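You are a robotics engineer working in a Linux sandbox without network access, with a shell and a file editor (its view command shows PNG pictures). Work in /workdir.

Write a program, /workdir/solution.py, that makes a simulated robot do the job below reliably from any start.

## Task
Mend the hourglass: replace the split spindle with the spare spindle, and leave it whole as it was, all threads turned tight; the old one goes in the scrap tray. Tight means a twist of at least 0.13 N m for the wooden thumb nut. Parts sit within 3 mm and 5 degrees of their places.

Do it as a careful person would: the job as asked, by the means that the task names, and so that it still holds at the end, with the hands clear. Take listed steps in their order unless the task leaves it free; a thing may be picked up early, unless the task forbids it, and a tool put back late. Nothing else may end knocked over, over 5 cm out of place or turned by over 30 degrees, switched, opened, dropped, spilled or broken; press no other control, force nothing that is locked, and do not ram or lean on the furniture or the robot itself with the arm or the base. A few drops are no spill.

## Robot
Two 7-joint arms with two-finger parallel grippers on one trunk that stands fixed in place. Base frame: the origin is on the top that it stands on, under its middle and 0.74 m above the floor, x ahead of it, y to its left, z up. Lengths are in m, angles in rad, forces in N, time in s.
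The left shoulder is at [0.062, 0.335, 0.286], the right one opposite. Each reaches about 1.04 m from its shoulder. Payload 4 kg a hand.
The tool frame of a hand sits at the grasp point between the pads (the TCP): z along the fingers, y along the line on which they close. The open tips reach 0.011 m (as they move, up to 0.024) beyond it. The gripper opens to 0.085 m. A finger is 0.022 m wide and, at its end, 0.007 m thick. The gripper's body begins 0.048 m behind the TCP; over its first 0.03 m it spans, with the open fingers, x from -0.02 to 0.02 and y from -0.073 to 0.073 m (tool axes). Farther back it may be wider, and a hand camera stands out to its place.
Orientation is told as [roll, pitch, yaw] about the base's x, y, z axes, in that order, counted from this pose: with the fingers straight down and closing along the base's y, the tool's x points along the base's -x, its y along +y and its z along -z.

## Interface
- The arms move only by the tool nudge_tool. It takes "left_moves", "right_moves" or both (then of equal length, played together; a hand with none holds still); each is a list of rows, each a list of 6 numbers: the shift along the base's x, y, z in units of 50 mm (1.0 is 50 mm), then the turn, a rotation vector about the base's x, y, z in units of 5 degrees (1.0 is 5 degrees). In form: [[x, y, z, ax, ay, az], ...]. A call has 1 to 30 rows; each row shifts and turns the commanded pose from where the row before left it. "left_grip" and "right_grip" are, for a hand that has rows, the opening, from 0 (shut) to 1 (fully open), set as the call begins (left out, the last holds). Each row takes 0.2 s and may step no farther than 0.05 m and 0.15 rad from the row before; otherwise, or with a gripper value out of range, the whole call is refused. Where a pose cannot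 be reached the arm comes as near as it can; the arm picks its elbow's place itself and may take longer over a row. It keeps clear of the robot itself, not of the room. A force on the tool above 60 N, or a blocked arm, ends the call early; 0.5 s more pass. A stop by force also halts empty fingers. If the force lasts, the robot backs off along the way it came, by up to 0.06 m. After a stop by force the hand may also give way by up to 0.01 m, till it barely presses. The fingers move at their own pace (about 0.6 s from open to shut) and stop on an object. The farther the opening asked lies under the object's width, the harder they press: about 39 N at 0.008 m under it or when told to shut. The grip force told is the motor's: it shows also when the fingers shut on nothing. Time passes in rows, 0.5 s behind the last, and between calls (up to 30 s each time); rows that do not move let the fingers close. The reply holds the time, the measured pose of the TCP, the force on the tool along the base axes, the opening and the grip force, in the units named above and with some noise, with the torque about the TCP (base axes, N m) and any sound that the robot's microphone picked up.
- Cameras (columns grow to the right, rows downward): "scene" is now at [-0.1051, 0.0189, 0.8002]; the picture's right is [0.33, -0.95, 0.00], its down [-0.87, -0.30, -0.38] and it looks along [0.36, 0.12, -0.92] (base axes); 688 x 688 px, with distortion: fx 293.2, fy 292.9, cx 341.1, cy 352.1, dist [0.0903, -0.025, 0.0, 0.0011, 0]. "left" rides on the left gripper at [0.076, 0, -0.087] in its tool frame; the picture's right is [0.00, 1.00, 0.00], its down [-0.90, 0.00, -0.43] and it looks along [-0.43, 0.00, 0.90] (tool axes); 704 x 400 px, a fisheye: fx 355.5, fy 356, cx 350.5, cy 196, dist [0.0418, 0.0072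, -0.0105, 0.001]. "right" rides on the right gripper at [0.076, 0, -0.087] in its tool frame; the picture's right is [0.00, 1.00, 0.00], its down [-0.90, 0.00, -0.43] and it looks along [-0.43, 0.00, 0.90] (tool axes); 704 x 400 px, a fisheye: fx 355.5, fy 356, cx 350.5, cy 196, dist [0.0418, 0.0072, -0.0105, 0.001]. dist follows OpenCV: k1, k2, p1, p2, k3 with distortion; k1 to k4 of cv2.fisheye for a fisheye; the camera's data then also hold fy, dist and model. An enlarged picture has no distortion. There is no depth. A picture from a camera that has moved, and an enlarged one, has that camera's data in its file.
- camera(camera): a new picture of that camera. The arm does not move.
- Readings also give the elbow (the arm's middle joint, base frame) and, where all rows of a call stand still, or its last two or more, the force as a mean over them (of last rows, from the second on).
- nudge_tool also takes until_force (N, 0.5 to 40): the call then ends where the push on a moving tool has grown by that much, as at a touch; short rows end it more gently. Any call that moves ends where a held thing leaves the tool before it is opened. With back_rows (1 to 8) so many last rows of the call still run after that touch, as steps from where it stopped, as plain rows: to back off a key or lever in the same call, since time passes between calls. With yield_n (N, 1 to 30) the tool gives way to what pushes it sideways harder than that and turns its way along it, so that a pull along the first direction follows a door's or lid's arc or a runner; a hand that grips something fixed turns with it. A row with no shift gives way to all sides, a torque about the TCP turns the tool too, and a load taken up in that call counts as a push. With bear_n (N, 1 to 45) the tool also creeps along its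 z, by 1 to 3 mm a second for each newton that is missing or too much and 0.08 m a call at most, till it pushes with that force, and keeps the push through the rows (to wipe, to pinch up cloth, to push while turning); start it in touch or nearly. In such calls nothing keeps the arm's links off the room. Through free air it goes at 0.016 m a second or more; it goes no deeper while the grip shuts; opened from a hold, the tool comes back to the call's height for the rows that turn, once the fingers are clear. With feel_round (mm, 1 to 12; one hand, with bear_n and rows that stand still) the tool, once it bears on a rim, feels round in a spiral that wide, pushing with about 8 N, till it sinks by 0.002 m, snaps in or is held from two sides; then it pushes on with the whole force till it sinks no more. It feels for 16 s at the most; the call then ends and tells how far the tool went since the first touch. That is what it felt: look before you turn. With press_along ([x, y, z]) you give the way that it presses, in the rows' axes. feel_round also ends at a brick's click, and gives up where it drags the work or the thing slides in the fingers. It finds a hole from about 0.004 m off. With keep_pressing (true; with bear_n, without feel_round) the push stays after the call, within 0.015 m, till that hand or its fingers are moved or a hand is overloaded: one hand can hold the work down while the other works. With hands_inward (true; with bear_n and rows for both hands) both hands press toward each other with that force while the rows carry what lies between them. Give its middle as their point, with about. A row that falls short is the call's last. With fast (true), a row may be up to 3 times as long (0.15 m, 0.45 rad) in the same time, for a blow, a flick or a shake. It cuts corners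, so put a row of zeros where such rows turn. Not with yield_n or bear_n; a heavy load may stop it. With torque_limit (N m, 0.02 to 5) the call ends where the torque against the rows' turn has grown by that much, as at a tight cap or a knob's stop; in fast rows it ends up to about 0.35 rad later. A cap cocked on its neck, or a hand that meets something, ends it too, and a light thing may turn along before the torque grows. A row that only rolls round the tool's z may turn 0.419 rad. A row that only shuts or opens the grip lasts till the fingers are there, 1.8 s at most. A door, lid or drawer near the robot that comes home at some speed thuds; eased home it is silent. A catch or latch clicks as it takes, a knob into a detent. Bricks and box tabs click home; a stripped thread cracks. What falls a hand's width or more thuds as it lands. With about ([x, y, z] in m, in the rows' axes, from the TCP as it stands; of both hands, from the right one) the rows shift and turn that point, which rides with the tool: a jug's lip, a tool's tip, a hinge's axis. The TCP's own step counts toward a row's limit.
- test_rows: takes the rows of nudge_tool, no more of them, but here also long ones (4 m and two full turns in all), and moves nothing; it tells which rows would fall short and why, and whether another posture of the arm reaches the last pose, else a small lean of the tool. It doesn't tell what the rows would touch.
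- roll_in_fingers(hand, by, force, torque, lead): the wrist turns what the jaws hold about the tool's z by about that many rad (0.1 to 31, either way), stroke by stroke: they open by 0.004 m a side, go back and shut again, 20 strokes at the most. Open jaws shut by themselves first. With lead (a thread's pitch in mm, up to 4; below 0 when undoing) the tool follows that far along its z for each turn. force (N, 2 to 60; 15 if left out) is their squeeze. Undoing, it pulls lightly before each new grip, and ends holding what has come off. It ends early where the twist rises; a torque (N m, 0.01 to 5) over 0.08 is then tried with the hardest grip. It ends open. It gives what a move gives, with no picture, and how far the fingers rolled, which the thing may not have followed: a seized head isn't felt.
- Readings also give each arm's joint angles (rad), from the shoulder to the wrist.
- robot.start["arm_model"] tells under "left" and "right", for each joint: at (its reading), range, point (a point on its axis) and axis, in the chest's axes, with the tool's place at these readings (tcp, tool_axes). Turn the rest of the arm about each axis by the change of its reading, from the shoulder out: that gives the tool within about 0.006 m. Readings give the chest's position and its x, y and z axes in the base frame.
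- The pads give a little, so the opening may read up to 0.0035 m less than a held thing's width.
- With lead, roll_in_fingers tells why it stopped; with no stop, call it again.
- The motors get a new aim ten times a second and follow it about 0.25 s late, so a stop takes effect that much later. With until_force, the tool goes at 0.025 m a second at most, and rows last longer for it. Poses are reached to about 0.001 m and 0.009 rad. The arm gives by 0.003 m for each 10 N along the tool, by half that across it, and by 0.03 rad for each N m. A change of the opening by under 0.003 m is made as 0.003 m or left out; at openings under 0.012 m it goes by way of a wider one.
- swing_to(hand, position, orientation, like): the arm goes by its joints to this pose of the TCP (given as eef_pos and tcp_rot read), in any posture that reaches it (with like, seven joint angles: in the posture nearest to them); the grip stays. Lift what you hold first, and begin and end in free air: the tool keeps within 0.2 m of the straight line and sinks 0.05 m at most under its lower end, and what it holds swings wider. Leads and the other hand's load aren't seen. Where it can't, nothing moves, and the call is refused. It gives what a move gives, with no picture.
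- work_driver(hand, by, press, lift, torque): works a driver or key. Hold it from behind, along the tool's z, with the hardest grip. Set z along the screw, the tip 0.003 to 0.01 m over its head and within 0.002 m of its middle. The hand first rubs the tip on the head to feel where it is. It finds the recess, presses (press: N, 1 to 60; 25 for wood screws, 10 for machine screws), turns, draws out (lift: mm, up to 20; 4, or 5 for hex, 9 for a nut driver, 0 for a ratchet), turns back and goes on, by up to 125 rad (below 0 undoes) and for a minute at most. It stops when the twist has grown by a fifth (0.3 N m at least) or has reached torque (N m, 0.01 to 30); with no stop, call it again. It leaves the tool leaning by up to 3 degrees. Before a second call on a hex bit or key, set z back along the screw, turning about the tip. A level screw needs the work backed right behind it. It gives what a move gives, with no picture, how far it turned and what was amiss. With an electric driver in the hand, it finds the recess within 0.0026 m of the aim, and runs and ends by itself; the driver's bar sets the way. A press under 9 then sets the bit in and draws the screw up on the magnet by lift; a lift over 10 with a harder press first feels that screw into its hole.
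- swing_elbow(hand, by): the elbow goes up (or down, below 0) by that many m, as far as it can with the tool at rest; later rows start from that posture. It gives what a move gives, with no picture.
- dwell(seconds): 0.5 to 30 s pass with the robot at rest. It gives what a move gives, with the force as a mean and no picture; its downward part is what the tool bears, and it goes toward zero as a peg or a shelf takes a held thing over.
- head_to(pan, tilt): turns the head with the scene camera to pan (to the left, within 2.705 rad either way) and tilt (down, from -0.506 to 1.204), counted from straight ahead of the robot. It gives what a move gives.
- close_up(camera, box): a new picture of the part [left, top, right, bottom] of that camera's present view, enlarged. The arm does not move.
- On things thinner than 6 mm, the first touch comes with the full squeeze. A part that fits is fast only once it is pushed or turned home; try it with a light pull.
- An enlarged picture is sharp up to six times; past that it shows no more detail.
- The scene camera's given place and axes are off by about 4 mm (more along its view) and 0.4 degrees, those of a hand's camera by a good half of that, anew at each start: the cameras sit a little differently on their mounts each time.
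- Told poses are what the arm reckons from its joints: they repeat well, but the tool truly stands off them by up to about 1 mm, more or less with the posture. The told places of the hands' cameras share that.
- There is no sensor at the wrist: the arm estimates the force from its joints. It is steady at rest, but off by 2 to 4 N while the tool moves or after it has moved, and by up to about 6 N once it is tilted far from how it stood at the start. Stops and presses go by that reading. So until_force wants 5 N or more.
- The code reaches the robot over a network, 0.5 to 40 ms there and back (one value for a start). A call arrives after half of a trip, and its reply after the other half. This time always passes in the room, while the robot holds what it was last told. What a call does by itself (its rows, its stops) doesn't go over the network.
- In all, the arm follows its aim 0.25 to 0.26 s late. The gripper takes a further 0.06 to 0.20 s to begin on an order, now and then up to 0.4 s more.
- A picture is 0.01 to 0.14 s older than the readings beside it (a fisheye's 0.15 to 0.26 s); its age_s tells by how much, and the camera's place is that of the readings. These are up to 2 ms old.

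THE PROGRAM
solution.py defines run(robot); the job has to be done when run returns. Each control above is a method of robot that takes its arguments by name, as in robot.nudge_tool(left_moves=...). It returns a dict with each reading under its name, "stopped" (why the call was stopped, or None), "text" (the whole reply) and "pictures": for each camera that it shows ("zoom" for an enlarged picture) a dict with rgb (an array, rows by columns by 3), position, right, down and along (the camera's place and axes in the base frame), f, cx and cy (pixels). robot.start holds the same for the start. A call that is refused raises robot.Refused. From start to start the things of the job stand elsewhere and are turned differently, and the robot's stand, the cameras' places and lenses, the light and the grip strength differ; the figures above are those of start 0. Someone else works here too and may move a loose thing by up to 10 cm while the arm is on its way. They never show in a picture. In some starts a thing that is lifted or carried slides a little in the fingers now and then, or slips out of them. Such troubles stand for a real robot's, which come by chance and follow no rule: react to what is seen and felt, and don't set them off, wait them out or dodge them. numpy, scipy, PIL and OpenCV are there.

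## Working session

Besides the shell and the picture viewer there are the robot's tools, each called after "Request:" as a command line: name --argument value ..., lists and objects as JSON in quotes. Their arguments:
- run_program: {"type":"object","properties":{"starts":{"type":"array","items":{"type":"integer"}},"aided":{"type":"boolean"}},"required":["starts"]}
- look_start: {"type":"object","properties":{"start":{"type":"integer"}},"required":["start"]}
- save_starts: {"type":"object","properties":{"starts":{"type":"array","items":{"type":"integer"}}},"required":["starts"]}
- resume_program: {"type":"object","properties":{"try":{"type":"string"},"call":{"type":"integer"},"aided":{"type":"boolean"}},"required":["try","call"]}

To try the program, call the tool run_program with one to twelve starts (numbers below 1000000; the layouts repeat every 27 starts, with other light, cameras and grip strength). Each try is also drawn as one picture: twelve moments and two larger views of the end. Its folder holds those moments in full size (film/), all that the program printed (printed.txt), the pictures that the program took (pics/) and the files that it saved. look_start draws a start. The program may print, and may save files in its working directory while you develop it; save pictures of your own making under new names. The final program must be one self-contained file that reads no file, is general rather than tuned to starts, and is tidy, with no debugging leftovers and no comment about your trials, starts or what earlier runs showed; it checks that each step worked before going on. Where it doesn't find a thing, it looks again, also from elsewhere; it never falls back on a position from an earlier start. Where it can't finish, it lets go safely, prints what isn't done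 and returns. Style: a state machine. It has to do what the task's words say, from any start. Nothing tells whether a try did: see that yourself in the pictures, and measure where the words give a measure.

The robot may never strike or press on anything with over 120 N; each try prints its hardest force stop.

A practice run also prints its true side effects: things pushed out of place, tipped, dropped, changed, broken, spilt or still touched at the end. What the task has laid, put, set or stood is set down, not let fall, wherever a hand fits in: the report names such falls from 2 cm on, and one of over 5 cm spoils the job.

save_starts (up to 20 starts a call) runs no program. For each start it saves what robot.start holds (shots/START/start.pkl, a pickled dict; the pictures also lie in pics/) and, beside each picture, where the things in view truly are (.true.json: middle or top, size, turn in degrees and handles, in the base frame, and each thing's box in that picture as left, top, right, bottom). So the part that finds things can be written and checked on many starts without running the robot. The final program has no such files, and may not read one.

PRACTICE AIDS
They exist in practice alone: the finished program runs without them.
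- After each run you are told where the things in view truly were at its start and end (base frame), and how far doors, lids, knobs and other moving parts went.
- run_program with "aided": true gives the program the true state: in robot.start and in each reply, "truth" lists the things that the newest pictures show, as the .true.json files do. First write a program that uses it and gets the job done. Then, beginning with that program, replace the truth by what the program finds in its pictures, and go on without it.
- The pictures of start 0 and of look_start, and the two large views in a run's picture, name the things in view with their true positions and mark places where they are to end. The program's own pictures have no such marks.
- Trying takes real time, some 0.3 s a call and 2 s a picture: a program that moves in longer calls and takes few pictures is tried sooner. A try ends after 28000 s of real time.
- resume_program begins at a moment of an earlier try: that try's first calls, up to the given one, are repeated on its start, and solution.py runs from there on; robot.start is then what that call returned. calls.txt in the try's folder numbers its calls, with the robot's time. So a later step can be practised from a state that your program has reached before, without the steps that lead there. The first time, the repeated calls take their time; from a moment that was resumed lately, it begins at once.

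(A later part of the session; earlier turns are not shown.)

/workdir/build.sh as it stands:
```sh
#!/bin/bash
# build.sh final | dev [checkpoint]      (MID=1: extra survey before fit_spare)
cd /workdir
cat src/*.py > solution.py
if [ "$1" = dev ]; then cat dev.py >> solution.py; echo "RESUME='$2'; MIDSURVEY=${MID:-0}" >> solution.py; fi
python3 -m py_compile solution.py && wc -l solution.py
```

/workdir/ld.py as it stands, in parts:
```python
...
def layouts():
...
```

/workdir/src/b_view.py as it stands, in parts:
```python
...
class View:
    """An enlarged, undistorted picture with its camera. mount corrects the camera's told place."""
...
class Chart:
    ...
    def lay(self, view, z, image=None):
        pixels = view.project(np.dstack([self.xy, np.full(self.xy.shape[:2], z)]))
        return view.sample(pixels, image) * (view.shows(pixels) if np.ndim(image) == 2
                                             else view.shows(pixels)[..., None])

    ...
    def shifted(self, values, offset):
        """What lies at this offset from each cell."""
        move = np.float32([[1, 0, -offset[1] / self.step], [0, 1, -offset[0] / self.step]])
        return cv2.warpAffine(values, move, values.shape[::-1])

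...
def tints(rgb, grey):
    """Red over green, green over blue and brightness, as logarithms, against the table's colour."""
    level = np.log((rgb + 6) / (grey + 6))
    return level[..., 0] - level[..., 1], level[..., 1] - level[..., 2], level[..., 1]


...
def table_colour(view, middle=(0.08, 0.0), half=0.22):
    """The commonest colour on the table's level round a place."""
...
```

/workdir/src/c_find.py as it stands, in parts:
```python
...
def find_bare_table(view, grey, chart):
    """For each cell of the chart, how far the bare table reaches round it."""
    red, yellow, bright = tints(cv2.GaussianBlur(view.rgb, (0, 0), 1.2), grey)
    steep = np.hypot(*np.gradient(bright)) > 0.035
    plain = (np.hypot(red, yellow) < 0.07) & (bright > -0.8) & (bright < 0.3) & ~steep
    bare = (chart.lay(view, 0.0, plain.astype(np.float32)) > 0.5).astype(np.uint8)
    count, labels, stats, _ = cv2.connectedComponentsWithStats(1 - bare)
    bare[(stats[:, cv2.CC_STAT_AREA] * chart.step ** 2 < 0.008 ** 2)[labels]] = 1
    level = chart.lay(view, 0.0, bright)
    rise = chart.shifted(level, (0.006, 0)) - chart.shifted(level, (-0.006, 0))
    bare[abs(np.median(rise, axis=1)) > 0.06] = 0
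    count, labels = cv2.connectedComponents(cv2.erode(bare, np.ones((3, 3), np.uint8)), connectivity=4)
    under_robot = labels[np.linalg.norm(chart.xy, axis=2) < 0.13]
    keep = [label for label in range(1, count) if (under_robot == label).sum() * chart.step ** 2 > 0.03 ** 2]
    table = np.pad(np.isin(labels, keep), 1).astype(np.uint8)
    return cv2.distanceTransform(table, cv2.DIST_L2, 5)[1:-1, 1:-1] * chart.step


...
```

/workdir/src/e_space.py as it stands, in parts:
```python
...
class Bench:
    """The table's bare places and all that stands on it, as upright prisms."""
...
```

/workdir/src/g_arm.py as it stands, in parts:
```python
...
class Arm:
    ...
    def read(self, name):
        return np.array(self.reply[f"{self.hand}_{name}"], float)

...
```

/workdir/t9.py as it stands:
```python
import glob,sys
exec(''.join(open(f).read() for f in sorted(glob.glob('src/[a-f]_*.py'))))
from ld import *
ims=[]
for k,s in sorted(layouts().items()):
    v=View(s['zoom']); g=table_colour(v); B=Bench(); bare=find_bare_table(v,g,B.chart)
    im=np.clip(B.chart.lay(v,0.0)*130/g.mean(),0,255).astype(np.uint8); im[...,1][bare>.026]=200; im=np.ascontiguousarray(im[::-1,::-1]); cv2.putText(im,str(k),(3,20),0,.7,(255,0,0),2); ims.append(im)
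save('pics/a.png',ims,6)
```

```bash
cd /workdir; cat src/g_arm.py dev.py
```

```text
# ---------------------------------------------------------------- one arm

class Trouble(Exception):
    """A step did not work."""


class Arm:
    """Moves one arm, keeps track of its commanded pose and takes pictures with its camera."""

    CAMERA_PLACE = np.array([0.076, 0.0, -0.087])
    CAMERA_AXES = np.array([[0.0, 1.0, 0.0], [-0.9, 0.0, -0.43], [-0.43, 0.0, 0.9]]).T
    SMALLEST_SHIFT = 0.0002

    def __init__(self, robot, hand):
        self.robot, self.hand = robot, hand
        self.reply = robot.start
        self.aim = self.pose()
        self.mount = np.zeros(6)
        self.grey = None            # the table's colour to this camera
        self.way_back = None        # the poses that take the carried part to where it can be let go of

    # ---- readings

    def read(self, name):
        return np.array(self.reply[f"{self.hand}_{name}"], float)

    def axes(self):
        return Rotation.from_euler("xyz", self.read("tcp_rot")).as_matrix() @ np.diag([-1.0, 1.0, -1.0])

    def point(self, offset=(0, 0, 0)):
        """Where a point of the tool frame is."""
        return self.read("eef_pos") + self.axes() @ offset

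    def in_fingers(self, point):
        """A point of a gripped part in the tool frame; the fingers have centred it between them."""
        return (point - self.point()) @ self.axes() * [1, 0, 1]

    def pose(self):
        axes = self.axes()
        hinge = np.cross(UP, -axes[:, 2])
        lean = hinge * np.arctan2(np.linalg.norm(hinge), -axes[2, 2]) / max(np.linalg.norm(hinge), 1e-9)
        wound = middle_roll(self.hand, self.point((0, 0, -HAND_LENGTH))) - SIDE[self.hand] * self.read("joint angles")[6]
        return np.array([*self.point(), *lean[:2], wound + wrap(bearing(turn(lean).T @ axes[:, 0]) - wound)])

    def gap(self):
        return float(self.read("finger_gap"))

    def is_holding(self):
        return self.gap() > 0.006 and self.read("gripper_force") > 5

    # ---- moves

    def swing(self, pose):
        """Goes by the joints to a pose in free air, into the posture that the plans assume."""
        orientation = Rotation.from_matrix(tool_axes(pose) @ np.diag([-1.0, 1.0, -1.0])).as_euler("xyz")
        self.reply = self.robot.swing_to(hand=self.hand, position=pose[:3].tolist(), orientation=orientation.tolist(),
                                         like=posture(self.hand, pose[None])[0][0].tolist())
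        self.aim = pose.copy()
        if self.reply["stopped"]:
            self.aim = self.pose()
            raise Trouble(f"the {self.hand} arm was stopped ({self.reply['stopped']})")

    def follow(self, poses, grip=None, force=None):
        """One row for each pose. With a force, a touch ends the (straight) move; returns whether one did."""
        poses = np.reshape(poses, (-1, 6))
        for first in range(0, len(poses), 30):
            path = np.vstack([self.aim, poses[first:first + 30]])
            for before, pose in zip(path, path[1:]):
                if np.linalg.norm(pose[:3] - before[:3]) < self.SMALLEST_SHIFT:
                    pose[:3] = before[:3]
            axes = tool_axes(path)
            turns = Rotation.from_matrix(axes[1:] @ axes[:-1].transpose(0, 2, 1)).as_rotvec()
            rows = np.hstack([np.diff(path[:, :3], axis=0) / 0.05, np.degrees(turns) / 5]).round(6)
            orders = {f"{self.hand}_moves": rows.tolist()}
            if grip is not None and first == 0:
                orders[f"{self.hand}_grip"] = min(grip / OPEN, 1.0)
            if force is not None:
                orders["until_force"] = force
            self.reply = self.robot.nudge_tool(**orders)
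            self.aim = path[-1]
            if "as much as was asked" in (self.reply["stopped"] or ""):
                way = path[-1] - path[0]
                self.aim = path[0] + way * (way[:3] @ (self.point() - path[0, :3])) / max(way[:3] @ way[:3], 1e-9)
                return True
            if self.reply["stopped"]:
                self.aim = self.pose()
                raise Trouble(f"the {self.hand} arm was stopped ({self.reply['stopped']})")
        return False

    def glide(self, *corners, step=0.03, grip=None, force=None):
        """Goes through poses in straight lines."""
        legs = [between(a, b, step, 0.13) for a, b in zip((self.aim, *corners), corners)]
        return self.follow(np.vstack([pose for leg in legs for pose in (leg, leg[-1:])]), grip, force)

    def reach(self, *corners, grip=None):
        """Glides through free air and makes sure of having arrived."""
        self.glide(*corners, grip=grip)
        for attempt in range(4):
            miss = abs(self.pose() - corners[-1])
            if miss[:3].max() < 0.002 + 0.0007 * attempt and miss[3:].max() < 0.02 + 0.007 * attempt:
                return
            if attempt:
                self.aim = self.pose()
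            self.glide(corners[-1])
        raise Trouble(f"the {self.hand} hand does not reach its place")

    def grip(self, gap):
        self.follow([self.aim, self.aim], gap)

    def twist(self, end, grip):
        """Sets the fingers, then rolls the wrist."""
        self.follow(np.vstack([self.aim, self.aim, between(self.aim, end, 0.01, 0.19)]), grip)

    def rise(self, z=TRAVEL_HEIGHT):
        if self.aim[2] < z - 0.005:
            self.glide(raised(self.aim, z))

    def travel(self, pose, grip):
        """With an empty hand: across at a safe height and straight down to a pose."""
        change = abs(pose - self.aim)
        if self.aim[2] < LOOK_HEIGHT - 0.005 or np.hypot(*change[:2]) > 0.06 or change[3:].max() > 0.1:
            self.rise()
            self.swing(raised(pose, max(pose[2], TRAVEL_HEIGHT)))
        self.reach(raised(pose, max(pose[2], self.aim[2])), pose, grip=grip)

    def rest(self):
        if np.linalg.norm(self.aim[:3] - rest_pose(self.hand)[:3]) > 0.01:
            self.rise()
            self.swing(rest_pose(self.hand))

    def line_up(self, target, z, tip=(0, 0, 0), roll=None):
        """Steers a point of the tool over the target, and comes down to z in ever smaller stages."""
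        for height in (max(self.aim[2] - z, 0.005), 0.005, 0.003, 0.002, 0.001, 0.0):
            miss = at(target, 0) - at(self.point(tip), 0)
            twist = 0.0 if roll is None else wrap(roll - self.pose()[5])
            if np.linalg.norm(miss) < 0.0004 and abs(twist) < 0.005:
                if height < 0.004:
                    break
                if height > 0.005:
                    continue
            share = 1.0 if height > 0.005 else 0.7
            self.glide(raised(moved(self.aim, share * miss, share * twist), z + height), step=0.01)
        if self.aim[2] > z + self.SMALLEST_SHIFT:
            self.glide(raised(self.aim, z))

    def feel_down(self, z):
        """Lowers the hand toward z till something bears it; returns whether anything does."""
        touched = self.follow(between(self.aim, raised(self.aim, z), 0.001, 0.1), force=5)
        return touched or self.point()[2] > z + 0.0015

    def pull_up(self, height, step=0.003):
        """Lifts what is gripped; returns whether it came without a fight."""
        return not self.glide(moved(self.aim, height * UP), step=step, force=12)

    def pick(self, place, z, width, grip=SHUT):
        self.line_up(place, z)
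        self.grip(grip)
        self.check_grip(width)

    def check_grip(self, width):
        if abs(self.gap() - width) > 0.003 or not self.is_holding():
            raise Trouble(f"the {self.hand} fingers do not hold the part")

    def carry(self, route):
        """Lifts a part from where it rests and takes it along a route."""
        self.way_back = [*route[-2:0:-1], raised(self.aim, route[0][2]), self.aim]
        if not self.pull_up(0.02):
            raise Trouble("the part sticks")
        self.reach(raised(self.aim, route[0][2]), *route[1:])

    def set_down(self):
        """Takes the held part to its resting place, feels for the ground and lets go."""
        *route, place = self.way_back
        self.reach(raised(self.aim, max(self.aim[2], route[0][2])), *route, moved(place, 0.016 * UP))
        self.way_back = [raised(place, place[2] + 0.016), place]
        if not self.feel_down(place[2] - 0.009):
            raise Trouble("no ground is felt under the part")
        self.way_back = None
        self.grip(self.gap() + 0.014)

    # ---- pictures

    def look(self, middle, half):
        """An enlarged picture that reaches about half (m) round a point."""
        self.follow([self.aim])
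        lens = self.robot.start["pictures"][self.hand]
        local = (middle - self.point(self.CAMERA_PLACE)) @ self.axes() @ self.CAMERA_AXES
        off_axis = np.arctan2(np.hypot(*local[:2]), local[2])
        pixel = np.array([lens["cx"], lens["cy"]]) + lens["f"] * off_axis * local[:2] / max(np.hypot(*local[:2]), 1e-6)
        size = np.array(lens["rgb"].shape[1::-1])
        reach = min(lens["f"] * np.arctan(half / np.linalg.norm(local)), size[1] / 2)
        pixel = np.clip(pixel, reach, size - reach)
        reply = self.robot.close_up(camera=self.hand, box=[int(v) for v in (*(pixel - reach), *(pixel + reach))])
        return View(reply["pictures"]["zoom"], self.mount)

    def looks(self, middle, half):
        """Pictures of a point: one from here and, for as long as more are asked for, others from elsewhere."""
        start = self.aim
        yield self.look(middle, half)
        for lift, ahead in ((0.012, -0.01), (0.03, 0.008)):
            self.reach(moved(start, lift * UP + ahead * heading(start[5])))
            yield self.look(middle, half)


# ================================================================ development only
import pickle as _pk, time as _tm, traceback as _tb
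class Logged:
    def __init__(s, r):
        s.r=r; s.start=r.start; s.Refused=r.Refused; s.n=0; s.truth=r.start.get('truth') or []; s.f=open('log.txt','a'); s.pics=[]; s.tag=''; s.t=r.start['time_s']; s.job=None; s.prev={}
    def note(s,*a): print(*a,file=s.f,flush=True)
    def changes(s):
        o=[]; cnt={}
        for t in s.truth:
            i=cnt[t['name']]=cnt.get(t['name'],0)+1; key=(t['name'],i)
            v=(tuple(t.get('centre',t.get('top'))),t['yaw'],t.get('tilt'))
            if s.prev.get(key)!=v and t['name']!='hourglass leaflet':
                nm=t['name'].replace('hourglass ','').replace('wooden thumb ','').replace(' spindle','')
                o.append('%s%d(%s y%d t%s)'%(nm,i,','.join('%d'%round(x*1000) for x in v[0]),v[1],v[2]))
            s.prev[key]=v
        return ' '.join(o)
    def __getattr__(s,name):
        fn=getattr(s.r,name)
        def call(**k):
            try: r=fn(**k)
            except s.Refused as e: s.note(s.n,name,'REFUSED',e); s.n+=1; raise
            s.n+=1
            if r.get('truth'): s.truth=r['truth']
            h=k.get('hand') or ('left' if 'left_moves' in k else 'right' if 'right_moves' in k else None)
            s.t=r.get('time_s',s.t); o=f"{s.n} t{s.t:.0f} {name[:5]}"
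            if h and h+'_eef_pos' in r:
                o+=f" {h[0]} n{len(k.get(h+'_moves',[]))} {np.round(np.array(r[h+'_eef_pos'])*1000,1).tolist()} r{np.round(np.degrees(r[h+'_tcp_rot']),1).tolist()} F{r[h+'_ft_force']} Tz{r[h+'_wrist_torque'][2]} g{r[h+'_finger_gap']*1000:.1f}/{r[h+'_gripper_force']:.0f} J3 {r[h+'_joint angles'][2]:.1f}"
                o+=''.join(f' {a}={b}' for a,b in k.items() if a in('until_force','torque_limit'))
            ex=[l for l in r['text'].split('\n') if l and not l.startswith(('left','right','chest','head ','time','truth'))] if name not in('camera','close_up') else []
            s.note(o,('STOP '+r['stopped']) if r.get('stopped') else '',str(ex)[:300] if ex else '','|',s.changes())
            if name=='close_up':
                a=s.job.arms.get(k['camera']); p=r['pictures']['zoom']
                s.pics.append(dict(n=s.n,tag=s.tag,cam=k['camera'],pic={**{q:v for q,v in p.items() if q!='rgb'},'png':cv2.imencode('.png',p['rgb'])[1]},truth=s.truth,glass=None if s.job.glass is None else s.job.glass.copy(),parked=dict(s.job.parked),top=s.job.top,spare=s.job.spare,tray=s.job.tray,
                    **({} if a is None else dict(mount=a.mount.copy(),grey=a.grey,place=a.point(),rot=a.read('tcp_rot'),gap=a.gap()))))
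                _pk.dump(s.pics[-1],open('shot%03d.pkl'%s.n,'wb')); s.pics.pop()
            return r
        return call
def _fmt(r):
    if isinstance(r,tuple): return ' '.join(_fmt(x) for x in r)
    return str(np.round(np.array(r,float)*1000,1).tolist()) if isinstance(r,np.ndarray) else '' if isinstance(r,View) else str(r)
_L=[None]
def _traced(name):
    fn=getattr(Job,name); static=isinstance(Job.__dict__[name],staticmethod)
    def f(*a,**k):
        L=_L[0]; old=L.tag; L.tag=name
        try: r=fn(*a,**k)
        finally: L.tag=old
        L.note(f'  > {name}',_fmt(r),_fmt(L.job.glass) if name in('see_hourglass','calibrate_camera') else _fmt(L.job.tray) if name=='see_tray' else ''); return r
    setattr(Job,name,staticmethod(f) if static else f)
def _scored(name):
    fn=globals()[name]
    def f(*a,**k):
        r=fn(*a,**k); v=r[-1] if isinstance(r,tuple) else r
        if not _deep[0]: _L[0].note('    ~',name,np.round(v,2),_fmt(r[0]) if name.startswith(('find','fit_h')) else '')
        return r
    def g(*a,**k):
        _deep[0]+=1
        try: return f2(*a,**k)
        finally: _deep[0]-=1
    f2=fn
    fn=g
    globals()[name]=f
_deep=[0]
for _n in 'find_hourglass find_tray find_spare find_split find_lying_top find_lying_nut tray_filling match_outlines fit_outlines fit_mount fit_heights'.split(): _scored(_n)
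_lu=Arm.line_up
def _line_up(self,target,z,tip=(0,0,0),roll=None):
    _lu(self,target,z,tip,roll); self.robot.note('  > line_up miss',np.round((self.point(tip)[:2]-target[:2])*1000,2),'tip',np.round(np.array(tip)*1000,1),'aim off',np.round((self.point()-self.aim[:3])*1000,1))
Arm.line_up=_line_up
def _dump(job,state):
    d={k:v for k,v in job.__dict__.items() if k not in('robot','arms','bench','overviews')}
    d['todo']=[t.name for t in job.todo]
    _pk.dump(dict(job=d,bench={k:v for k,v in job.bench.__dict__.items() if k!='chart'},state=state.name,n=job.robot.n,
        arms={h:{k:v for k,v in a.__dict__.items() if k not in('robot','reply')} for h,a in job.arms.items()}),open('ck%03d_%s.pkl'%(job.robot.n,state.name),'wb'))
def _staged(name):
    fn=getattr(Job,name)
    def f(self):
        if name=='fit_spare' and MIDSURVEY and not self.__dict__.get('mid'): self.mid=True; return State.SURVEY
        self.robot.note('==',name,self.robot.n,'t%.0f'%self.robot.t); self.robot.tag=name
        if name not in ('survey','calibrate'): _dump(self,State[name.upper()])
        try: return fn(self)
        except Exception as e:
            self.robot.note('!!',name,e if isinstance(e,Trouble) else _tb.format_exc()); raise
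    setattr(Job,name,f)
def run(robot):
    if not _L[0]:
        for n in dir(Job):
            if n.startswith(('see_','calibrate_')): _traced(n)
        for st in State:
            if hasattr(Job,st.name.lower()): _staged(st.name.lower())
    L=_L[0]=Logged(robot); job=L.job=Job(L); t0=_tm.time(); state=State.SURVEY
    if RESUME:
        d=_pk.load(open(RESUME,'rb')); job.__dict__.update(d['job']); job.todo=[State[t] for t in job.todo]; job.bench.__dict__.update(d['bench']); L.n=d['n']; state=State[d['state']]
        first=_pk.load(open(RESUME.rsplit('/',1)[0]+'/lens.pkl','rb')); L.start={**robot.start,'pictures':first}
        for h,a in job.arms.items(): a.__dict__.update(d['arms'][h])
    _pk.dump({h:L.start['pictures'][h] for h in SIDE},open('lens.pkl','wb'))
    job.run(state)
    print('end t%.0f w%.0f n%d'%(L.t,_tm.time()-t0,L.n))
```

```bash
cd /workdir; sed -n 1,320p src/h_job.py
```

```text
# ---------------------------------------------------------------- the job

class State(enum.Enum):
    SURVEY = "find the things"
    CALIBRATE = "measure the hourglass"
    STEADY = "steady the hourglass"
    LET_GO = "let go of the hourglass"
    UNSCREW = "take a nut off"
    LIFT_TOP = "take the top off"
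    PULL_SPLIT = "take the split spindle off"
    SCRAP = "lay the split spindle in the tray"
    FIT_SPARE = "fit the spare spindle"
    FIT_TOP = "put the top back"
    SCREW_ON = "put a nut back and tighten it"
    TURN_BACK = "turn the hourglass back to how it stood"
    INSPECT = "check the hourglass"
    RECOVER = "withdraw the hands"
    GIVE_UP = "let go of everything"
    DONE = "done"


STEPS = [State.CALIBRATE, *[State.UNSCREW] * 3, State.LIFT_TOP, State.PULL_SPLIT, State.SCRAP, State.FIT_SPARE,
         State.FIT_TOP, *[State.SCREW_ON] * 3, State.TURN_BACK, State.INSPECT]
MOST_TROUBLES, MOST_STATES = 10, 120
TIGHT_TORQUE = 0.24


class Job:
    """A state machine: each state is a method that returns the next state, or raises Trouble."""

    def __init__(self, robot):
        self.robot = robot
        self.arms = {hand: Arm(robot, hand) for hand in SIDE}
        self.bench = Bench()
        self.todo = list(STEPS)
        self.overviews = []
        self.head_error = np.zeros(3)
        self.glass = None           # the hourglass's pose
        self.home = None            # the bearing at which it belongs
        self.tray = None
        self.spare = None
        self.top = None             # the top's pose while it lies on the table
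        self.parked = {}            # for each rod whose nut is on the table, the nut's place
        self.tight = set()
        self.split = None           # the rod of the split spindle
        self.hold = None            # the plan by which a hand steadies the hourglass

    def run(self, state=State.SURVEY):
        troubles = 0
        for count in itertools.count():
            if state is State.DONE:
                return
            if troubles > MOST_TROUBLES or count > MOST_STATES:
                state = State.GIVE_UP
            try:
                state = getattr(self, state.name.lower())()
            except Exception as trouble:
                print(f"Could not {state.value}: {trouble}.")
                troubles += 1
                state = State.DONE if state is State.GIVE_UP else State.RECOVER

    def next_state(self):
        """The first step that is left to do, or the taking or leaving of the hold that it calls for."""
        if not self.todo:
            return State.DONE
        nuts = self.nuts_to_turn()
        if self.hold and not self.hold["nuts"] & nuts:
            return State.LET_GO
        return State.STEADY if nuts and not self.hold else self.todo[0]

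    def tick_off(self):
        self.todo.pop(0)

    def nuts_on(self):
        return {0, 1, 2} - set(self.parked)

    def nuts_to_turn(self):
        return {State.UNSCREW: self.nuts_on(), State.SCREW_ON: {0, 1, 2} - self.tight}.get(self.todo[0], set())

    def other_arm(self, arm):
        return self.arms[other_hand(arm.hand)]

    def choose(self, planner, *details):
        """Plans a step for either hand; returns the better placed arm and its plan, with the other arm at rest."""
        plan = best_of(planner(self.bench, hand, self.glass, *details) for hand in SIDE)
        if plan is None:
            raise Trouble("neither hand has room for it")
        self.arms[other_hand(plan["hand"])].rest()
        return self.arms[plan["hand"]], plan

    # ---- finding the things

    def survey(self):
        for arm in sorted(self.arms.values(), key=lambda arm: -SIDE[arm.hand] * arm.point()[1]):
            arm.rest()
        self.overviews = []
        if State.CALIBRATE in self.todo:
            self.glass = self.search("the hourglass", 0.3, find_hourglass, np.array([0.15, 0, 0]), 0.33, 0.002)
        else:
            view = self.overview(0)
            pose, score = find_hourglass(view, table_colour(view), self.glass, 0.2, 0.0015, self.nuts_on())
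            if score > 0.3:
                self.notice_move(pose)
        self.map_bench()
        return self.next_state()

    def overview(self, index):
        """A picture of the table: the first three are from the head, turned each time, and two are from the hands."""
        if index == len(self.overviews) and index < 3:
            self.robot.head_to(pan=(0.0, 0.6, -0.6)[index], tilt=1.2)
            whole = View(self.robot.camera(camera="scene")["pictures"]["scene"])
            corners = whole.project([(x, y, 0) for x in (-0.25, 0.52) for y in (-0.39, 0.39)])
            corners = np.clip(corners, 0, whole.rgb.shape[1::-1])
            box = [int(v) for v in (*corners.min(0), *corners.max(0))]
            self.overviews.append(View(self.robot.close_up(camera="scene", box=box)["pictures"]["zoom"]))
            self.overviews[-1].place += self.head_error
        elif index == len(self.overviews):
            arm = list(self.arms.values())[index - 3]
            place = (0.2, 0.12 * SIDE[arm.hand])
            arm.travel(upright(place, 0.5, within_stops(arm.hand, place, 0.0)), None)
            self.overviews.append(arm.look(at(place, 0), 0.4))
            arm.rest()
        return self.overviews[index]

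    def search(self, name, least_score, finder, *details):
        for index in range(5):
            view = self.overview(index)
            found, score = finder(view, table_colour(view), *details)
            if score > least_score:
                return found
        raise Trouble(f"{name} is not seen")

    def map_bench(self):
        view, bench = self.overview(0), self.bench
        grey = table_colour(view)
        bench.bare = find_bare_table(view, grey, bench.chart)
        bench.remove("sheet")
        for k, corners in enumerate(find_printed_sheets(view, grey)):
            bench.put_sheet(f"sheet {k}", corners, self.glass)
        self.place_hourglass(self.glass)
        self.place_tray(self.search("the scrap tray", 0.5, find_tray, (0.12, 0), 0.38))
        if State.FIT_SPARE in self.todo:
            self.spare = self.search("the spare spindle", 0.2, find_spare, (0.12, 0), 0.36, 0.002)
            bench.put("spare", self.spare, 0.009, SPARE_TOP)
            bench.put("spare block", self.spare, 0.04, 0.02)
        if self.top is not None:
            place, score = find_lying_top(view, grey, self.top)
            if score > 0.4:
                self.place_top(np.array([*place, self.top[2]]))
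        for k, spot in self.parked.items():
            others = [(self.glass, 0.08, NUT_MIDDLE), (self.spare, 0.02, SPARE_TOP)] \
                + [(other, 0.015, 0.0) for j, other in self.parked.items() if j != k]
            place, score = find_lying_nut(view, grey, spot, others)
            if score > 0.4:
                self.place_nut(k, place)

    def notice_move(self, pose):
        """Whether someone has moved the hourglass, to this pose; if so, that is where it now belongs."""
        if np.linalg.norm(pose[:2] - self.glass[:2]) < 0.015:
            return False
        self.home += pose[2] - self.glass[2]
        self.place_hourglass(pose)
        return True

    def place_hourglass(self, pose):
        self.glass = pose
        self.bench.put_hourglass(pose, self.top is None)

    def place_tray(self, pose):
        self.tray = pose
        self.bench.put("tray", rectangle(pose, *TRAY_SIZE[:2]), 0.0, TRAY_SIZE[2])

    def place_top(self, pose):
        self.top = pose
        self.bench.put("top", pose[:2], PLATE_RADIUS, 0.031)

    def place_nut(self, k, place):
        self.parked[k] = place[:2]
        self.bench.put(f"nut {k}", place[:2], 0.022, 0.022)

    def calibrate(self):
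        rough = self.glass
        for arm in self.arms.values():
            self.calibrate_camera(arm)
            arm.rest()
        self.home = self.glass[2]
        if np.linalg.norm(self.glass[:2] - rough[:2]) < 0.02:
            self.head_error += at(self.glass - rough, 0)
            self.overviews[0].place += at(self.glass - rough, 0)
            self.map_bench()
        self.tick_off()
        return self.next_state()

    def calibrate_camera(self, arm):
        """Looks at the nuts from several sides, to learn both the hourglass's pose and the camera's mount."""
        low, high = self.roll_range_over(arm, LOOK_HEIGHT)
        rolls = (low + high) / 2 + np.array([-1, 0, 1]) * min(2.0, (high - low) / 2)
        arm.travel(upright(self.glass, 0.285, rolls[0]), OPEN)
        views = [arm.look(at(self.glass, NUT_MIDDLE), 0.13)]
        colours = self.bench.chart.lay(views[0], 0.0)[self.bench.bare > 0.015]
        arm.grey = np.median(colours[colours.min(1) > 0], axis=0)
        pose, score = find_hourglass(views[0], arm.grey, self.glass, 0.04, 0.001)
        if score < 0.3:
            raise Trouble("the hourglass is not where it was")
        for roll in rolls:
            arm.reach(upright(pose, LOOK_HEIGHT, roll))
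            views.append(arm.look(at(pose, NUT_MIDDLE), 0.08))
        pose, mount, share = fit_mount(views, arm.grey, pose)
        if share < 0.45:
            raise Trouble("the pictures of the nuts do not agree")
        arm.mount = mount
        self.place_hourglass(pose)

    def roll_range_over(self, arm, z):
        return self.bench.roll_range(arm.hand, self.glass, z, OPEN, other=self.other_arm(arm).aim, ignore=["hourglass"])

    def see_hourglass(self, arm, roll):
        """Measures the hourglass's pose from above, if need be from other sides and higher up; returns the picture."""
        nuts = self.nuts_on()
        for z, half, aside in ((LOOK_HEIGHT, 0.085, 0), (0.33, 0.2, 0), (LOOK_HEIGHT, 0.085, 1.0), (0.33, 0.2, 1.6)):
            low, high = self.roll_range_over(arm, z)
            arm.travel(upright(self.glass, z, np.clip(roll + np.copysign(aside, low + high - 2 * roll), low, high)), OPEN)
            view = arm.look(at(self.glass, ROD_TOP), half)
            pose, score = find_hourglass(view, arm.grey, self.glass, half, half / 125, nuts)
            if score > 0.3 and self.notice_move(pose):
                raise Trouble("the hourglass has been moved")
            pose, shares = match_outlines(view, lambda pose: rod_parts(pose, nuts), pose, [0.004, 0.004, 0.06])
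            if score > 0.3 and shares.mean() > 0.35 and z == LOOK_HEIGHT:
                turned = abs(pose[2] - self.glass[2])
                self.place_hourglass(pose)
                if turned > 0.2:
                    raise Trouble("the hourglass has turned")
                return view
        raise Trouble("the hourglass is not seen")

    @staticmethod
    def see_nut(arm, foot):
        """Where the nut stands that is expected with its foot at this point."""
        for view in arm.looks(foot + 0.011 * UP, 0.05):
            chart = Chart(foot, 0.022, 0.0007)
            marks = nut_marks(view, arm.grey, chart, foot[2])
            place, cell = chart.peak(marks)
            place, shares = match_outlines(view, lambda place: [(NUT, at(place, foot[2]))], place, [0.007] * 2)
            if marks[cell] > 0.25 and shares[0] > 0.4:
                return at(place, foot[2])
        raise Trouble("the nut is not where it was")

    def see_tray(self, arm):
        """Measures the tray's pose from above; returns the picture."""
        for view in arm.looks(at(self.tray, 0.015), 0.14):
            pose, share = find_tray(view, arm.grey, self.tray, 0.2)
            if share > 0.5:
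                self.place_tray(pose)
                return view
        raise Trouble("the tray is not where it was")

    def see_spare(self, arm):
        for view in arm.looks(at(self.spare, SPARE_TOP - 0.01), 0.05):
            place, score = find_spare(view, arm.grey, self.spare, 0.03, 0.001)
            place, shares = match_outlines(view, head_parts, place, [0.009] * 2)
            if score > 0.25 and shares.mean() > 0.55:
                return place
        raise Trouble("the spare is not where it was")

    def see_lying_top(self, arm):
        z = PLATE_THICKNESS
        for view in arm.looks(at(self.top, z), 0.08):
            place, _ = match_outlines(view, lambda place: top_parts(place, z), self.top[:2], [0.014] * 2)
            for turned in np.radians([0, 15, -15, 30, -30, 45, -45, 60]):
                angle, _ = match_outlines(view, lambda angle: hole_parts([*place, *angle], z), self.top[2:] + turned, [0.15])
                pose, shares = fit_outlines(lambda pose: [(view, *part) for part in top_parts(pose, z) + hole_parts(pose, z)],
                                            [*place, *angle], [0.002, 0.002, 0.03])
                if shares[:2].mean() > 0.45 and shares[2:].mean() > 0.5:
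                    return pose
        raise Trouble("the top is not where it was")

    def see_part_and_rod(self, arm, shape, length, k):
        """In one picture: the end of rod k and, in the tool frame, the foot of the part that is held over it."""
        rod = rod_places(self.glass, ROD_TOP)[k]
        for view in arm.looks(rod + 0.02 * UP, 0.05):
            chart, foot = Chart(rod, 0.012, 0.0005), arm.point((0, 0, length))
            marks = rod_marks(view, arm.grey, chart)
            end, cell = chart.peak(marks)
            end, end_shares = match_outlines(view, lambda place: [(ROD_END, at(place, ROD_TOP))], end, [0.003] * 2)
            place, shares = match_outlines(view, lambda place: [(shape, at(place, foot[2]))], foot[:2], [0.009] * 2)
            if marks[cell] > 0.35 and min(end_shares[0], shares[0]) > 0.4:
                return end, (at(place, foot[2]) - arm.point()) @ arm.axes()
        raise Trouble("the part and its rod are not both seen")

    # ---- holding and turning the hourglass

    def steady(self):
        plan = plan_hold(self.bench, self.glass, self.home, {k: self.parked.get(k) for k in self.nuts_to_turn()})
        if plan is None:
            raise Trouble("no hand can get at a spindle")
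        if abs(plan["spin"]) > 0.1:
            self.turn_hourglass(plan["spin"])
            return State.STEADY
        helper, worker = self.arms[plan["hand"]], self.arms[other_hand(plan["hand"])]
        worker.rest()
        helper.rise()
        helper.swing(plan["path"][0])
        helper.reach(plan["path"][1], grip=SPINDLE_CLEAR)
        rod = rod_places(self.glass, 0)[plan["rod"]]
        self.see_hourglass(worker, middle_roll(worker.hand, self.glass))
        plan["path"] = [moved(pose, rod_places(self.glass, 0)[plan["rod"]] - rod) for pose in plan["path"]]
        helper.reach(plan["path"][2])
        self.hold = plan
        if helper.glide(plan["path"][3], step=0.005, force=8):
            raise Trouble("the steadying hand met something")
        helper.grip(SHUT)
        helper.check_grip(SPINDLE_WIDTH)
        return self.next_state()

    def let_go(self):
        helper, path = self.arms[self.hold["hand"]], self.hold["path"]
        self.other_arm(helper).rest()
        helper.grip(SPINDLE_CLEAR)
```

```bash
cd /workdir; sed -n 321,620p src/h_job.py
```

```text
        helper.glide(path[2], step=0.01)
        self.hold = None
        helper.glide(path[1], path[0])
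        helper.rest()
        return self.next_state()

    def turn_hourglass(self, angle):
        """Turns the hourglass on its feet, by the knob."""
        arm, plan = self.choose(plan_turning, angle)
        self.see_hourglass(arm, plan["grip"][5])
        arm.travel(upright(self.glass, LOOK_HEIGHT, plan["grip"][5]), KNOB_CLEAR)
        arm.pick(self.glass, plan["grip"][2], KNOB_WIDTH)
        arm.glide(moved(arm.aim, roll=plan["angle"]))
        self.place_hourglass(self.glass + [0, 0, plan["angle"]])
        arm.grip(KNOB_CLEAR)
        arm.reach(raised(arm.aim, LOOK_HEIGHT))
        self.see_hourglass(arm, arm.aim[5])

    def turn_back(self):
        if abs(wrap(self.home - self.glass[2])) > 0.06:
            self.turn_hourglass(wrap(self.home - self.glass[2]))
        else:
            self.tick_off()
        return self.next_state()

    # ---- taking apart

    def nut_work(self):
        """The free arm, a rod whose nut it is to turn, that rod's place and the ends of the wrist's stroke there."""
        arm, k = self.arms[other_hand(self.hold["hand"])], min(self.hold["nuts"] & self.nuts_to_turn())
        rod = rod_places(self.glass, PLATE_TOP)[k]
        return arm, k, rod, *stroke_range(self.bench, arm.hand, rod, self.other_arm(arm).aim)

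    def unscrew(self):
        arm, k, rod, low, high = self.nut_work()
        plan = plan_parking(self.bench, arm.hand, upright(rod, LOOK_HEIGHT, high), 0.024, NUT_GRIP, NUT_LOAD,
                            self.other_arm(arm).aim)
        if plan is None:
            raise Trouble("there is no place for the nut")
        arm.travel(upright(rod, LOOK_HEIGHT, low), NUT_CLEAR)
        arm.pick(self.see_nut(arm, rod), PLATE_TOP + NUT_GRIP, NUT_WIDTH)
        seat = arm.aim
        for turns in np.arange(1, 60) * (high - low) / TAU:
            risen = moved(seat, min(turns, THREAD_TURNS) * THREAD_PITCH * UP)
            arm.twist(moved(risen, roll=high - low), SHUT)
            arm.check_grip(NUT_WIDTH)
            if turns > THREAD_TURNS + 0.8:
                if arm.pull_up(0.014, 0.002):
                    break
                arm.glide(moved(risen, roll=high - low))
            if turns > 2 * THREAD_TURNS:
                raise Trouble("the nut does not come off")
            arm.twist(risen, NUT_CLEAR)
        arm.way_back = [*plan["route"][1:], plan["end"]]
        self.place_nut(k, plan["end"])
        self.tick_off()
        arm.set_down()
        arm.reach(raised(arm.aim, NUT_LOOK_HEIGHT))
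        self.place_nut(k, self.see_nut(arm, at(self.parked[k], 0.0)))
        return self.next_state()

    def lift_top(self):
        arm, plan = self.choose(plan_lifting)
        grip, place = plan["grip"], plan["end"]
        self.see_hourglass(arm, grip[5])
        arm.travel(upright(self.glass, LOOK_HEIGHT, grip[5]), KNOB_CLEAR)
        arm.pick(self.glass, grip[2], KNOB_WIDTH)
        if not arm.pull_up(0.03, 0.002):
            arm.glide(raised(arm.aim, grip[2]), step=0.003)
            raise Trouble("the top sticks")
        arm.check_grip(KNOB_WIDTH)
        arm.way_back = [*plan["route"][1:], place]
        self.place_top(np.array([*place[:2], self.glass[2] + place[5] - grip[5]]))
        self.place_hourglass(self.glass)
        self.tick_off()
        arm.set_down()
        arm.reach(raised(arm.aim, TOP_LOOK_HEIGHT))
        return self.next_state()

    def see_split(self):
        """Which rod bears the grey, split spindle."""
        arm = min(self.arms.values(), key=lambda arm: np.linalg.norm(arm.aim[:2] - self.glass[:2]))
        self.other_arm(arm).rest()
        for aside in (0, 1.0, -1.0, 2.0):
            view = self.see_hourglass(arm, middle_roll(arm.hand, self.glass) + aside)
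            k, margin = find_split(view, arm.grey, self.glass)
            if margin > 0.12:
                return k
        raise Trouble("no spindle looks split")

    def pull_split(self):
        if self.split is None:
            self.split = self.see_split()
        arm, plan = self.choose(plan_pulling, self.split, self.tray)
        self.see_hourglass(arm, plan["grip"][5])
        rod = rod_places(self.glass, 0)[self.split]
        arm.travel(upright(rod, LOOK_HEIGHT, plan["grip"][5]), SPINDLE_CLEAR)
        arm.pick(rod, plan["grip"][2], SPINDLE_WIDTH, SPINDLE_LIGHT)
        if not arm.pull_up(SPINDLE_CARRY_HEIGHT - arm.aim[2], 0.005):
            arm.glide(raised(arm.aim, plan["grip"][2]), step=0.005, force=8)
            raise Trouble("the split spindle sticks")
        arm.check_grip(SPINDLE_WIDTH)
        self.tick_off()
        return self.next_state()

    def scrap(self):
        arm = min(self.arms.values(), key=lambda arm: np.linalg.norm(arm.aim[:2] - self.tray[:2]) - arm.is_holding())
        if arm.is_holding():
            plan = plan_laying(self.bench, arm.hand, arm.aim, self.tray)
            if plan is None:
                raise Trouble("there is no way to the tray")
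            arm.reach(*plan["route"], plan["descent"][0])
            planned = self.tray
            self.see_tray(arm)
            shift = at(self.tray - planned, 0)
            if np.linalg.norm(shift) > 0.012 or abs(wrap(self.tray[2] - planned[2], TAU / 2)) > 0.15:
                return State.SCRAP
            self.lay_down(arm, plan, shift)
            arm.reach(plan["descent"][0], grip=OPEN)
        else:
            arm.travel(self.bench.grip_at(arm.hand, self.tray, TRAY_LOOK_HEIGHT, OPEN, arm.aim[5])[0], OPEN)
        if tray_filling(self.see_tray(arm), arm.grey, self.tray) < 0.05:
            raise Trouble("the split spindle is not in the tray")
        self.tick_off()
        return self.next_state()

    @staticmethod
    def lay_down(arm, plan, shift):
        arm.reach(*[moved(pose, shift) for pose in plan["descent"]])
        for pose in plan["laying"]:
            arm.follow(between(arm.aim, moved(pose, shift), 0.004, 0.03))
        arm.grip(SPINDLE_CLEAR)
        arm.glide(raised(arm.aim, 0.16))

    # ---- putting together

    @staticmethod
    def slip_on(arm, length, depth, sight, roll=None):
        """Lowers a held part till the rod is this deep in it; after a miss it looks again and tries a little aside.

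        length is how far the part reaches beyond the TCP. sight(length) tells the place to aim for, which is also
        returned, and, in the tool frame, the part's point that belongs there.
        """
        for aside in ((0, 0), (0, 0), (0.0015, 0), (-0.0015, 0), (0, 0.0015), (0, -0.0015)):
            arm.reach(raised(arm.aim, ROD_TOP + length + 0.037))
            target, tip = sight(length)
            arm.line_up(target, ROD_TOP + length + 0.005, tip + [*aside, 0], roll)
            arm.feel_down(ROD_TOP + length - depth - 0.005)
            if arm.point()[2] < ROD_TOP + length - depth:
                return target
            length = max(length, arm.point()[2] - ROD_TOP)
        raise Trouble("the part does not go on")

    def fit_spare(self):
        arm, plan = self.choose(plan_fetching, self.split, self.spare)
        arm.travel(raised(plan["grip"], SPARE_TOP + 0.045), NUT_CLEAR)
        self.spare = self.see_spare(arm)
        arm.pick(self.spare, plan["grip"][2], SPINDLE_WIDTH)
        arm.carry(plan["route"])
        rod = self.slip_on(arm, SPINDLE_LENGTH + SPARE_GRIP, 0.008,
                           lambda length: self.see_part_and_rod(arm, SPINDLE_FOOT, length, self.split))
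        if arm.glide(upright(rod, plan["seat"][2] + 0.016, arm.aim[5]), step=0.005, force=10) \
                or not arm.feel_down(plan["seat"][2] - 0.009):
            raise Trouble("the spare does not go down to the base")
        arm.way_back = None
        self.bench.remove("spare")
        self.bench.put("block", self.spare, 0.04, 0.02)
        self.tick_off()
        arm.grip(SPINDLE_CLEAR)
        arm.glide(raised(arm.aim, LOOK_HEIGHT), step=0.015)
        return self.next_state()

    def fit_top(self):
        arm, plan = self.choose(plan_capping, self.top)
        self.see_hourglass(arm, plan["seat"][5])
        arm.travel(raised(plan["grip"], TOP_LOOK_HEIGHT), OPEN)
        self.place_top(self.see_lying_top(arm))
        arm.grip(KNOB_CLEAR)
        arm.pick(self.top, plan["grip"][2], KNOB_WIDTH)
        tip = arm.in_fingers(at(self.top, 0.0))
        roll = plan["seat"][5] + wrap(arm.pose()[5] + self.glass[2] - self.top[2] - plan["seat"][5], TAU / 3)
        arm.carry([*plan["route"][:-1], upright(self.glass, CARRY_HEIGHT, roll)])
        self.slip_on(arm, PLATE_THICKNESS + KNOB_GRIP, 0.012, lambda length: (self.glass, tip), roll)
        if not arm.feel_down(plan["seat"][2] - 0.009) or arm.point()[2] > plan["seat"][2] + 0.008:
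            raise Trouble("the top does not go down on the spindles")
        arm.way_back = self.top = None
        self.bench.remove("top")
        self.place_hourglass(self.glass)
        self.tick_off()
        arm.grip(KNOB_CLEAR)
        arm.reach(raised(arm.aim, LOOK_HEIGHT))
        self.see_hourglass(arm, arm.aim[5])
        return self.next_state()

    def fetch_nut(self, arm, k, over_rod):
        """Takes the nut of rod k from the table and sets it on the start of its thread; returns the rod's place."""
        details = dict(other=self.other_arm(arm).aim, ignore=[f"nut {k}"])
        grip, room = self.bench.grip_at(arm.hand, self.parked[k], NUT_GRIP, NUT_CLEAR, over_rod[5], **details)
        route = self.bench.route(arm.hand, grip, over_rod, CARRY_HEIGHT, NUT_WIDTH, load=NUT_LOAD, **details)
        if room < 0 or route is None:
            raise Trouble("the nut is out of reach")
        arm.travel(raised(grip, NUT_LOOK_HEIGHT), NUT_CLEAR)
        self.place_nut(k, self.see_nut(arm, at(grip, 0.0)))
        arm.pick(self.parked[k], NUT_GRIP, NUT_WIDTH)
        arm.carry(route)
        rod = self.slip_on(arm, NUT_GRIP, 0.002, lambda length: self.see_part_and_rod(arm, NUT, length, k))
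        arm.way_back = None
        self.bench.remove(f"nut {k}")
        del self.parked[k]
        arm.grip(NUT_CLEAR)
        return rod

    def screw_on(self):
        arm, k, rod, low, high = self.nut_work()
        if k in self.parked:
            rod = self.fetch_nut(arm, k, upright(rod, CARRY_HEIGHT, high))
        else:
            arm.travel(upright(rod, LOOK_HEIGHT, high), NUT_CLEAR)
            rod = self.see_nut(arm, rod)
        arm.line_up(rod, PLATE_TOP + NUT_GRIP + THREAD_TURNS * THREAD_PITCH)
        seat, free_turns = raised(arm.aim, PLATE_TOP + NUT_GRIP), THREAD_TURNS - 0.6
        strokes = int(np.ceil(free_turns * TAU / (high - low)))
        for turns in np.linspace(0, free_turns, strokes + 1)[1:]:
            sunk = moved(seat, (THREAD_TURNS - turns) * THREAD_PITCH * UP)
            arm.twist(moved(sunk, roll=-free_turns * TAU / strokes), NUT_LIGHT)
            arm.check_grip(NUT_WIDTH)
            arm.twist(sunk, NUT_CLEAR)
        self.tighten(arm, seat, min(high - low, 4.5))
        self.tight.add(k)
        self.tick_off()
        arm.grip(NUT_CLEAR)
        arm.reach(raised(arm.aim, LOOK_HEIGHT))
        return self.next_state()

    def tighten(self, arm, seat, angle):
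        """Turns the nut on until, twice running, the twist has risen to the tightening torque."""
        rises = 0
        for _ in range(int(THREAD_TURNS * TAU / angle) + 3):
            arm.reply = self.robot.roll_in_fingers(hand=arm.hand, by=angle, torque=TIGHT_TORQUE,
                                                   lead=THREAD_PITCH * 1000)
            arm.aim = arm.pose()
            rises = rises + 1 if "rose to the torque" in (arm.reply["stopped"] or "") else 0
            if rises == 2:
                return
            arm.twist(upright(arm.aim, seat[2], seat[5]), NUT_CLEAR)
        raise Trouble("the nut does not get tight")

    def inspect(self):
        """Checks that the top and the three nuts sit at their heights."""
        arm = min(self.arms.values(), key=lambda arm: np.linalg.norm(arm.aim[:2] - self.glass[:2]))
        self.other_arm(arm).rest()
        view = self.see_hourglass(arm, arm.aim[5])
        heights, shares = fit_heights(view, self.glass)
        loose = {k for k in range(3) if heights[k] > 0.0025 or shares[k] < 0.3}
        if loose:
            self.tight -= loose
            self.todo[:0] = [State.SCREW_ON] * len(loose) + [State.TURN_BACK]
            raise Trouble("a nut does not sit down on the top")
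        arm.rest()
        self.tick_off()
        print("The hourglass is mended.")
        return State.DONE

    # ---- when a step fails

    def recover(self):
        """Puts back what is carried and takes both hands away, so that the table can be looked at anew."""
        for arm in self.arms.values():
            if self.hold and self.hold["hand"] == arm.hand:
                continue
            arm.follow([arm.aim])
            if arm.way_back and arm.is_holding():
                arm.set_down()
            elif arm.is_holding() and self.todo[0] is not State.SCRAP:
                arm.grip(arm.gap() + 0.014)
            arm.way_back = None
            if np.linalg.norm(arm.aim[3:5]) > 0.1:
                arm.glide(moved(arm.aim, -0.04 * tool_axes(arm.aim)[:, 2]))
            arm.rise()
        if self.hold:
            self.let_go()
        return State.SURVEY

    def give_up(self):
        print("Not done: " + "; ".join(step.value for step in self.todo) + ".")
        self.recover()
        for arm in self.arms.values():
            if arm.is_holding():
                for spot in self.bench.spots(0.07, arm.aim)[:40]:
                    plan = plan_laying(self.bench, arm.hand, arm.aim, np.array([*spot, 0.0]))
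                    if plan:
                        arm.reach(*plan["route"])
                        self.lay_down(arm, plan, -0.003 * UP)
                        break
            arm.rest()
        return State.DONE


def run(robot):
    Job(robot).run()
```

```bash
cd /workdir; export OMP_NUM_THREADS=1; cat > t9b.py <<'E'
import glob,sys
exec(''.join(open(f).read() for f in sorted(glob.glob('src/[a-f]_*.py'))))
from ld import *
for k,s in sorted(layouts().items()):
    v=View(s['zoom']); g=table_colour(v); B=Bench(); chart=B.chart
    red, yellow, bright = tints(cv2.GaussianBlur(v.rgb, (0, 0), 1.2), g)
    level = chart.lay(v, 0.0, bright)
    rise = chart.shifted(level, (0.006, 0)) - chart.shifted(level, (-0.006, 0))
    m=np.median(rise,axis=1); x=chart.xy[:,0,0]
    print(k,' '.join('%.3f:%.2f'%(a,b) for a,b in zip(x,m) if abs(b)>0.05 and -0.26<a<0.5))
E
python3 t9b.py | cut -c1-260
```

```text
0 0.273:0.16 0.276:0.26 0.279:0.29 0.282:0.26 0.285:0.14
1 -0.090:-0.19 -0.087:-0.30 -0.084:-0.30 -0.081:-0.26 -0.078:-0.11
2 0.390:0.15 0.393:0.23 0.396:0.27 0.399:0.24 0.402:0.11
3 -0.099:-0.19 -0.096:-0.28 -0.093:-0.28 -0.090:-0.25 -0.087:-0.10 0.003:-0.05
4 -0.147:-0.11 -0.144:-0.23 -0.141:-0.31 -0.138:-0.28 -0.135:-0.10 0.270:0.15 0.273:0.13
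5 0.330:0.13 0.333:0.24 0.336:0.28 0.339:0.25 0.342:0.15
6 0.291:0.05 0.294:0.18 0.297:0.26 0.300:0.27 0.303:0.22 0.306:0.10
7 -0.102:-0.05 -0.099:-0.24 -0.096:-0.29 -0.093:-0.28 -0.090:-0.23 -0.087:-0.05 0.000:-0.05
8 -0.144:-0.06 -0.141:-0.24 -0.138:-0.32 -0.135:-0.32 -0.132:-0.25 0.042:-0.06
9 -0.093:-0.14 -0.090:-0.26 -0.087:-0.26 -0.084:-0.25 -0.081:-0.11 0.003:-0.05 0.006:-0.06 0.009:-0.06
10 -0.102:-0.20 -0.099:-0.25 -0.096:-0.25 -0.093:-0.21 -0.090:-0.05 -0.003:-0.05 0.000:-0.05
11 0.282:0.10 0.285:0.25 0.288:0.31 0.291:0.29 0.294:0.20 0.297:0.06
12 -0.093:-0.16 -0.090:-0.27 -0.087:-0.30 -0.084:-0.27 -0.081:-0.10
13 0.387:0.07 0.390:0.21 0.393:0.31 0.396:0.31 0.399:0.24 0.402:0.11
14 -0.096:-0.08 -0.093:-0.26 -0.090:-0.31 -0.087:-0.30 -0.084:-0.21 0.006:-0.05
15 -0.144:-0.16 -0.141:-0.27 -0.138:-0.27 -0.135:-0.27 -0.132:-0.12 0.039:-0.06 0.042:-0.05
16 0.288:0.05 0.291:0.16 0.294:0.25 0.297:0.27 0.300:0.20 0.303:0.07
17 -0.102:-0.12 -0.099:-0.30 -0.096:-0.31 -0.093:-0.26 -0.090:-0.15
18 -0.018:-0.06 -0.015:-0.07 -0.012:-0.11 -0.009:-0.16 -0.006:-0.17 0.336:0.13 0.339:0.27 0.342:0.31 0.345:0.29 0.348:0.18
19 0.237:0.06 0.240:0.18 0.243:0.27 0.246:0.27 0.249:0.22 0.252:0.08
20 -0.147:-0.22 -0.144:-0.25 -0.141:-0.20 -0.138:-0.10 0.039:-0.06
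21 -0.141:-0.09 -0.138:-0.24 -0.135:-0.24 -0.132:-0.19 -0.129:-0.08 0.045:-0.05
23 0.342:0.11 0.345:0.21 0.348:0.28 0.351:0.28 0.354:0.18
26 0.231:0.09 0.234:0.23 0.237:0.28 0.240:0.27 0.243:0.19 0.246:0.05
```

```bash
cd /workdir; export OMP_NUM_THREADS=1; sed -i 's/axis=1)) > 0.06\] = 0/axis=1)) > 0.18] = 0/' src/c_find.py; python3 t9.py; MID=1 ./build.sh dev; (python3 mock.py 3 | tail -3) & (python3 mock.py 18 | tail -3); wait
```

```text
1821 solution.py
Not done: put the top back; put a nut back and tighten it; put a nut back and tighten it; put a nut back and tighten it; turn the hourglass back to how it stood; check the hourglass.
end t690 w24 n336
18 [Hr m1.4 spin0 02] [Hr m0.8 spin120 1] [Hr m1.2 spin0 1] liftl-0.200 liftr-0.002 pulll0.076 pullr0.076 fetcl0.020 fetc:- capp:- capp:- capp:- capp:- capp:- capp:- capp:- capp:- capp:- capp:- capp:- capp:- capp:- capp:- capp:- capp:- capp:- capp:- capp:- capp:- capp:- capp:- 24s
Not done: put the top back; put a nut back and tighten it; put a nut back and tighten it; put a nut back and tighten it; turn the hourglass back to how it stood; check the hourglass.
end t659 w25 n291
3 [Hl m0.4 spin40 01] [Hl m0.8 spin0 01] [Hl m0.4 spin120 2] [Hl m0.8 spin0 2] liftl-0.035 liftr0.001 pulll0.074 pull:- fetc:- fetcr0.020 capp:- capp:- capp:- capp:- capp:- capp:- capp:- capp:- capp:- capp:- capp:- capp:- capp:- capp:- capp:- capp:- capp:- capp:- capp:- capp:- capp:- capp:- 25s
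```

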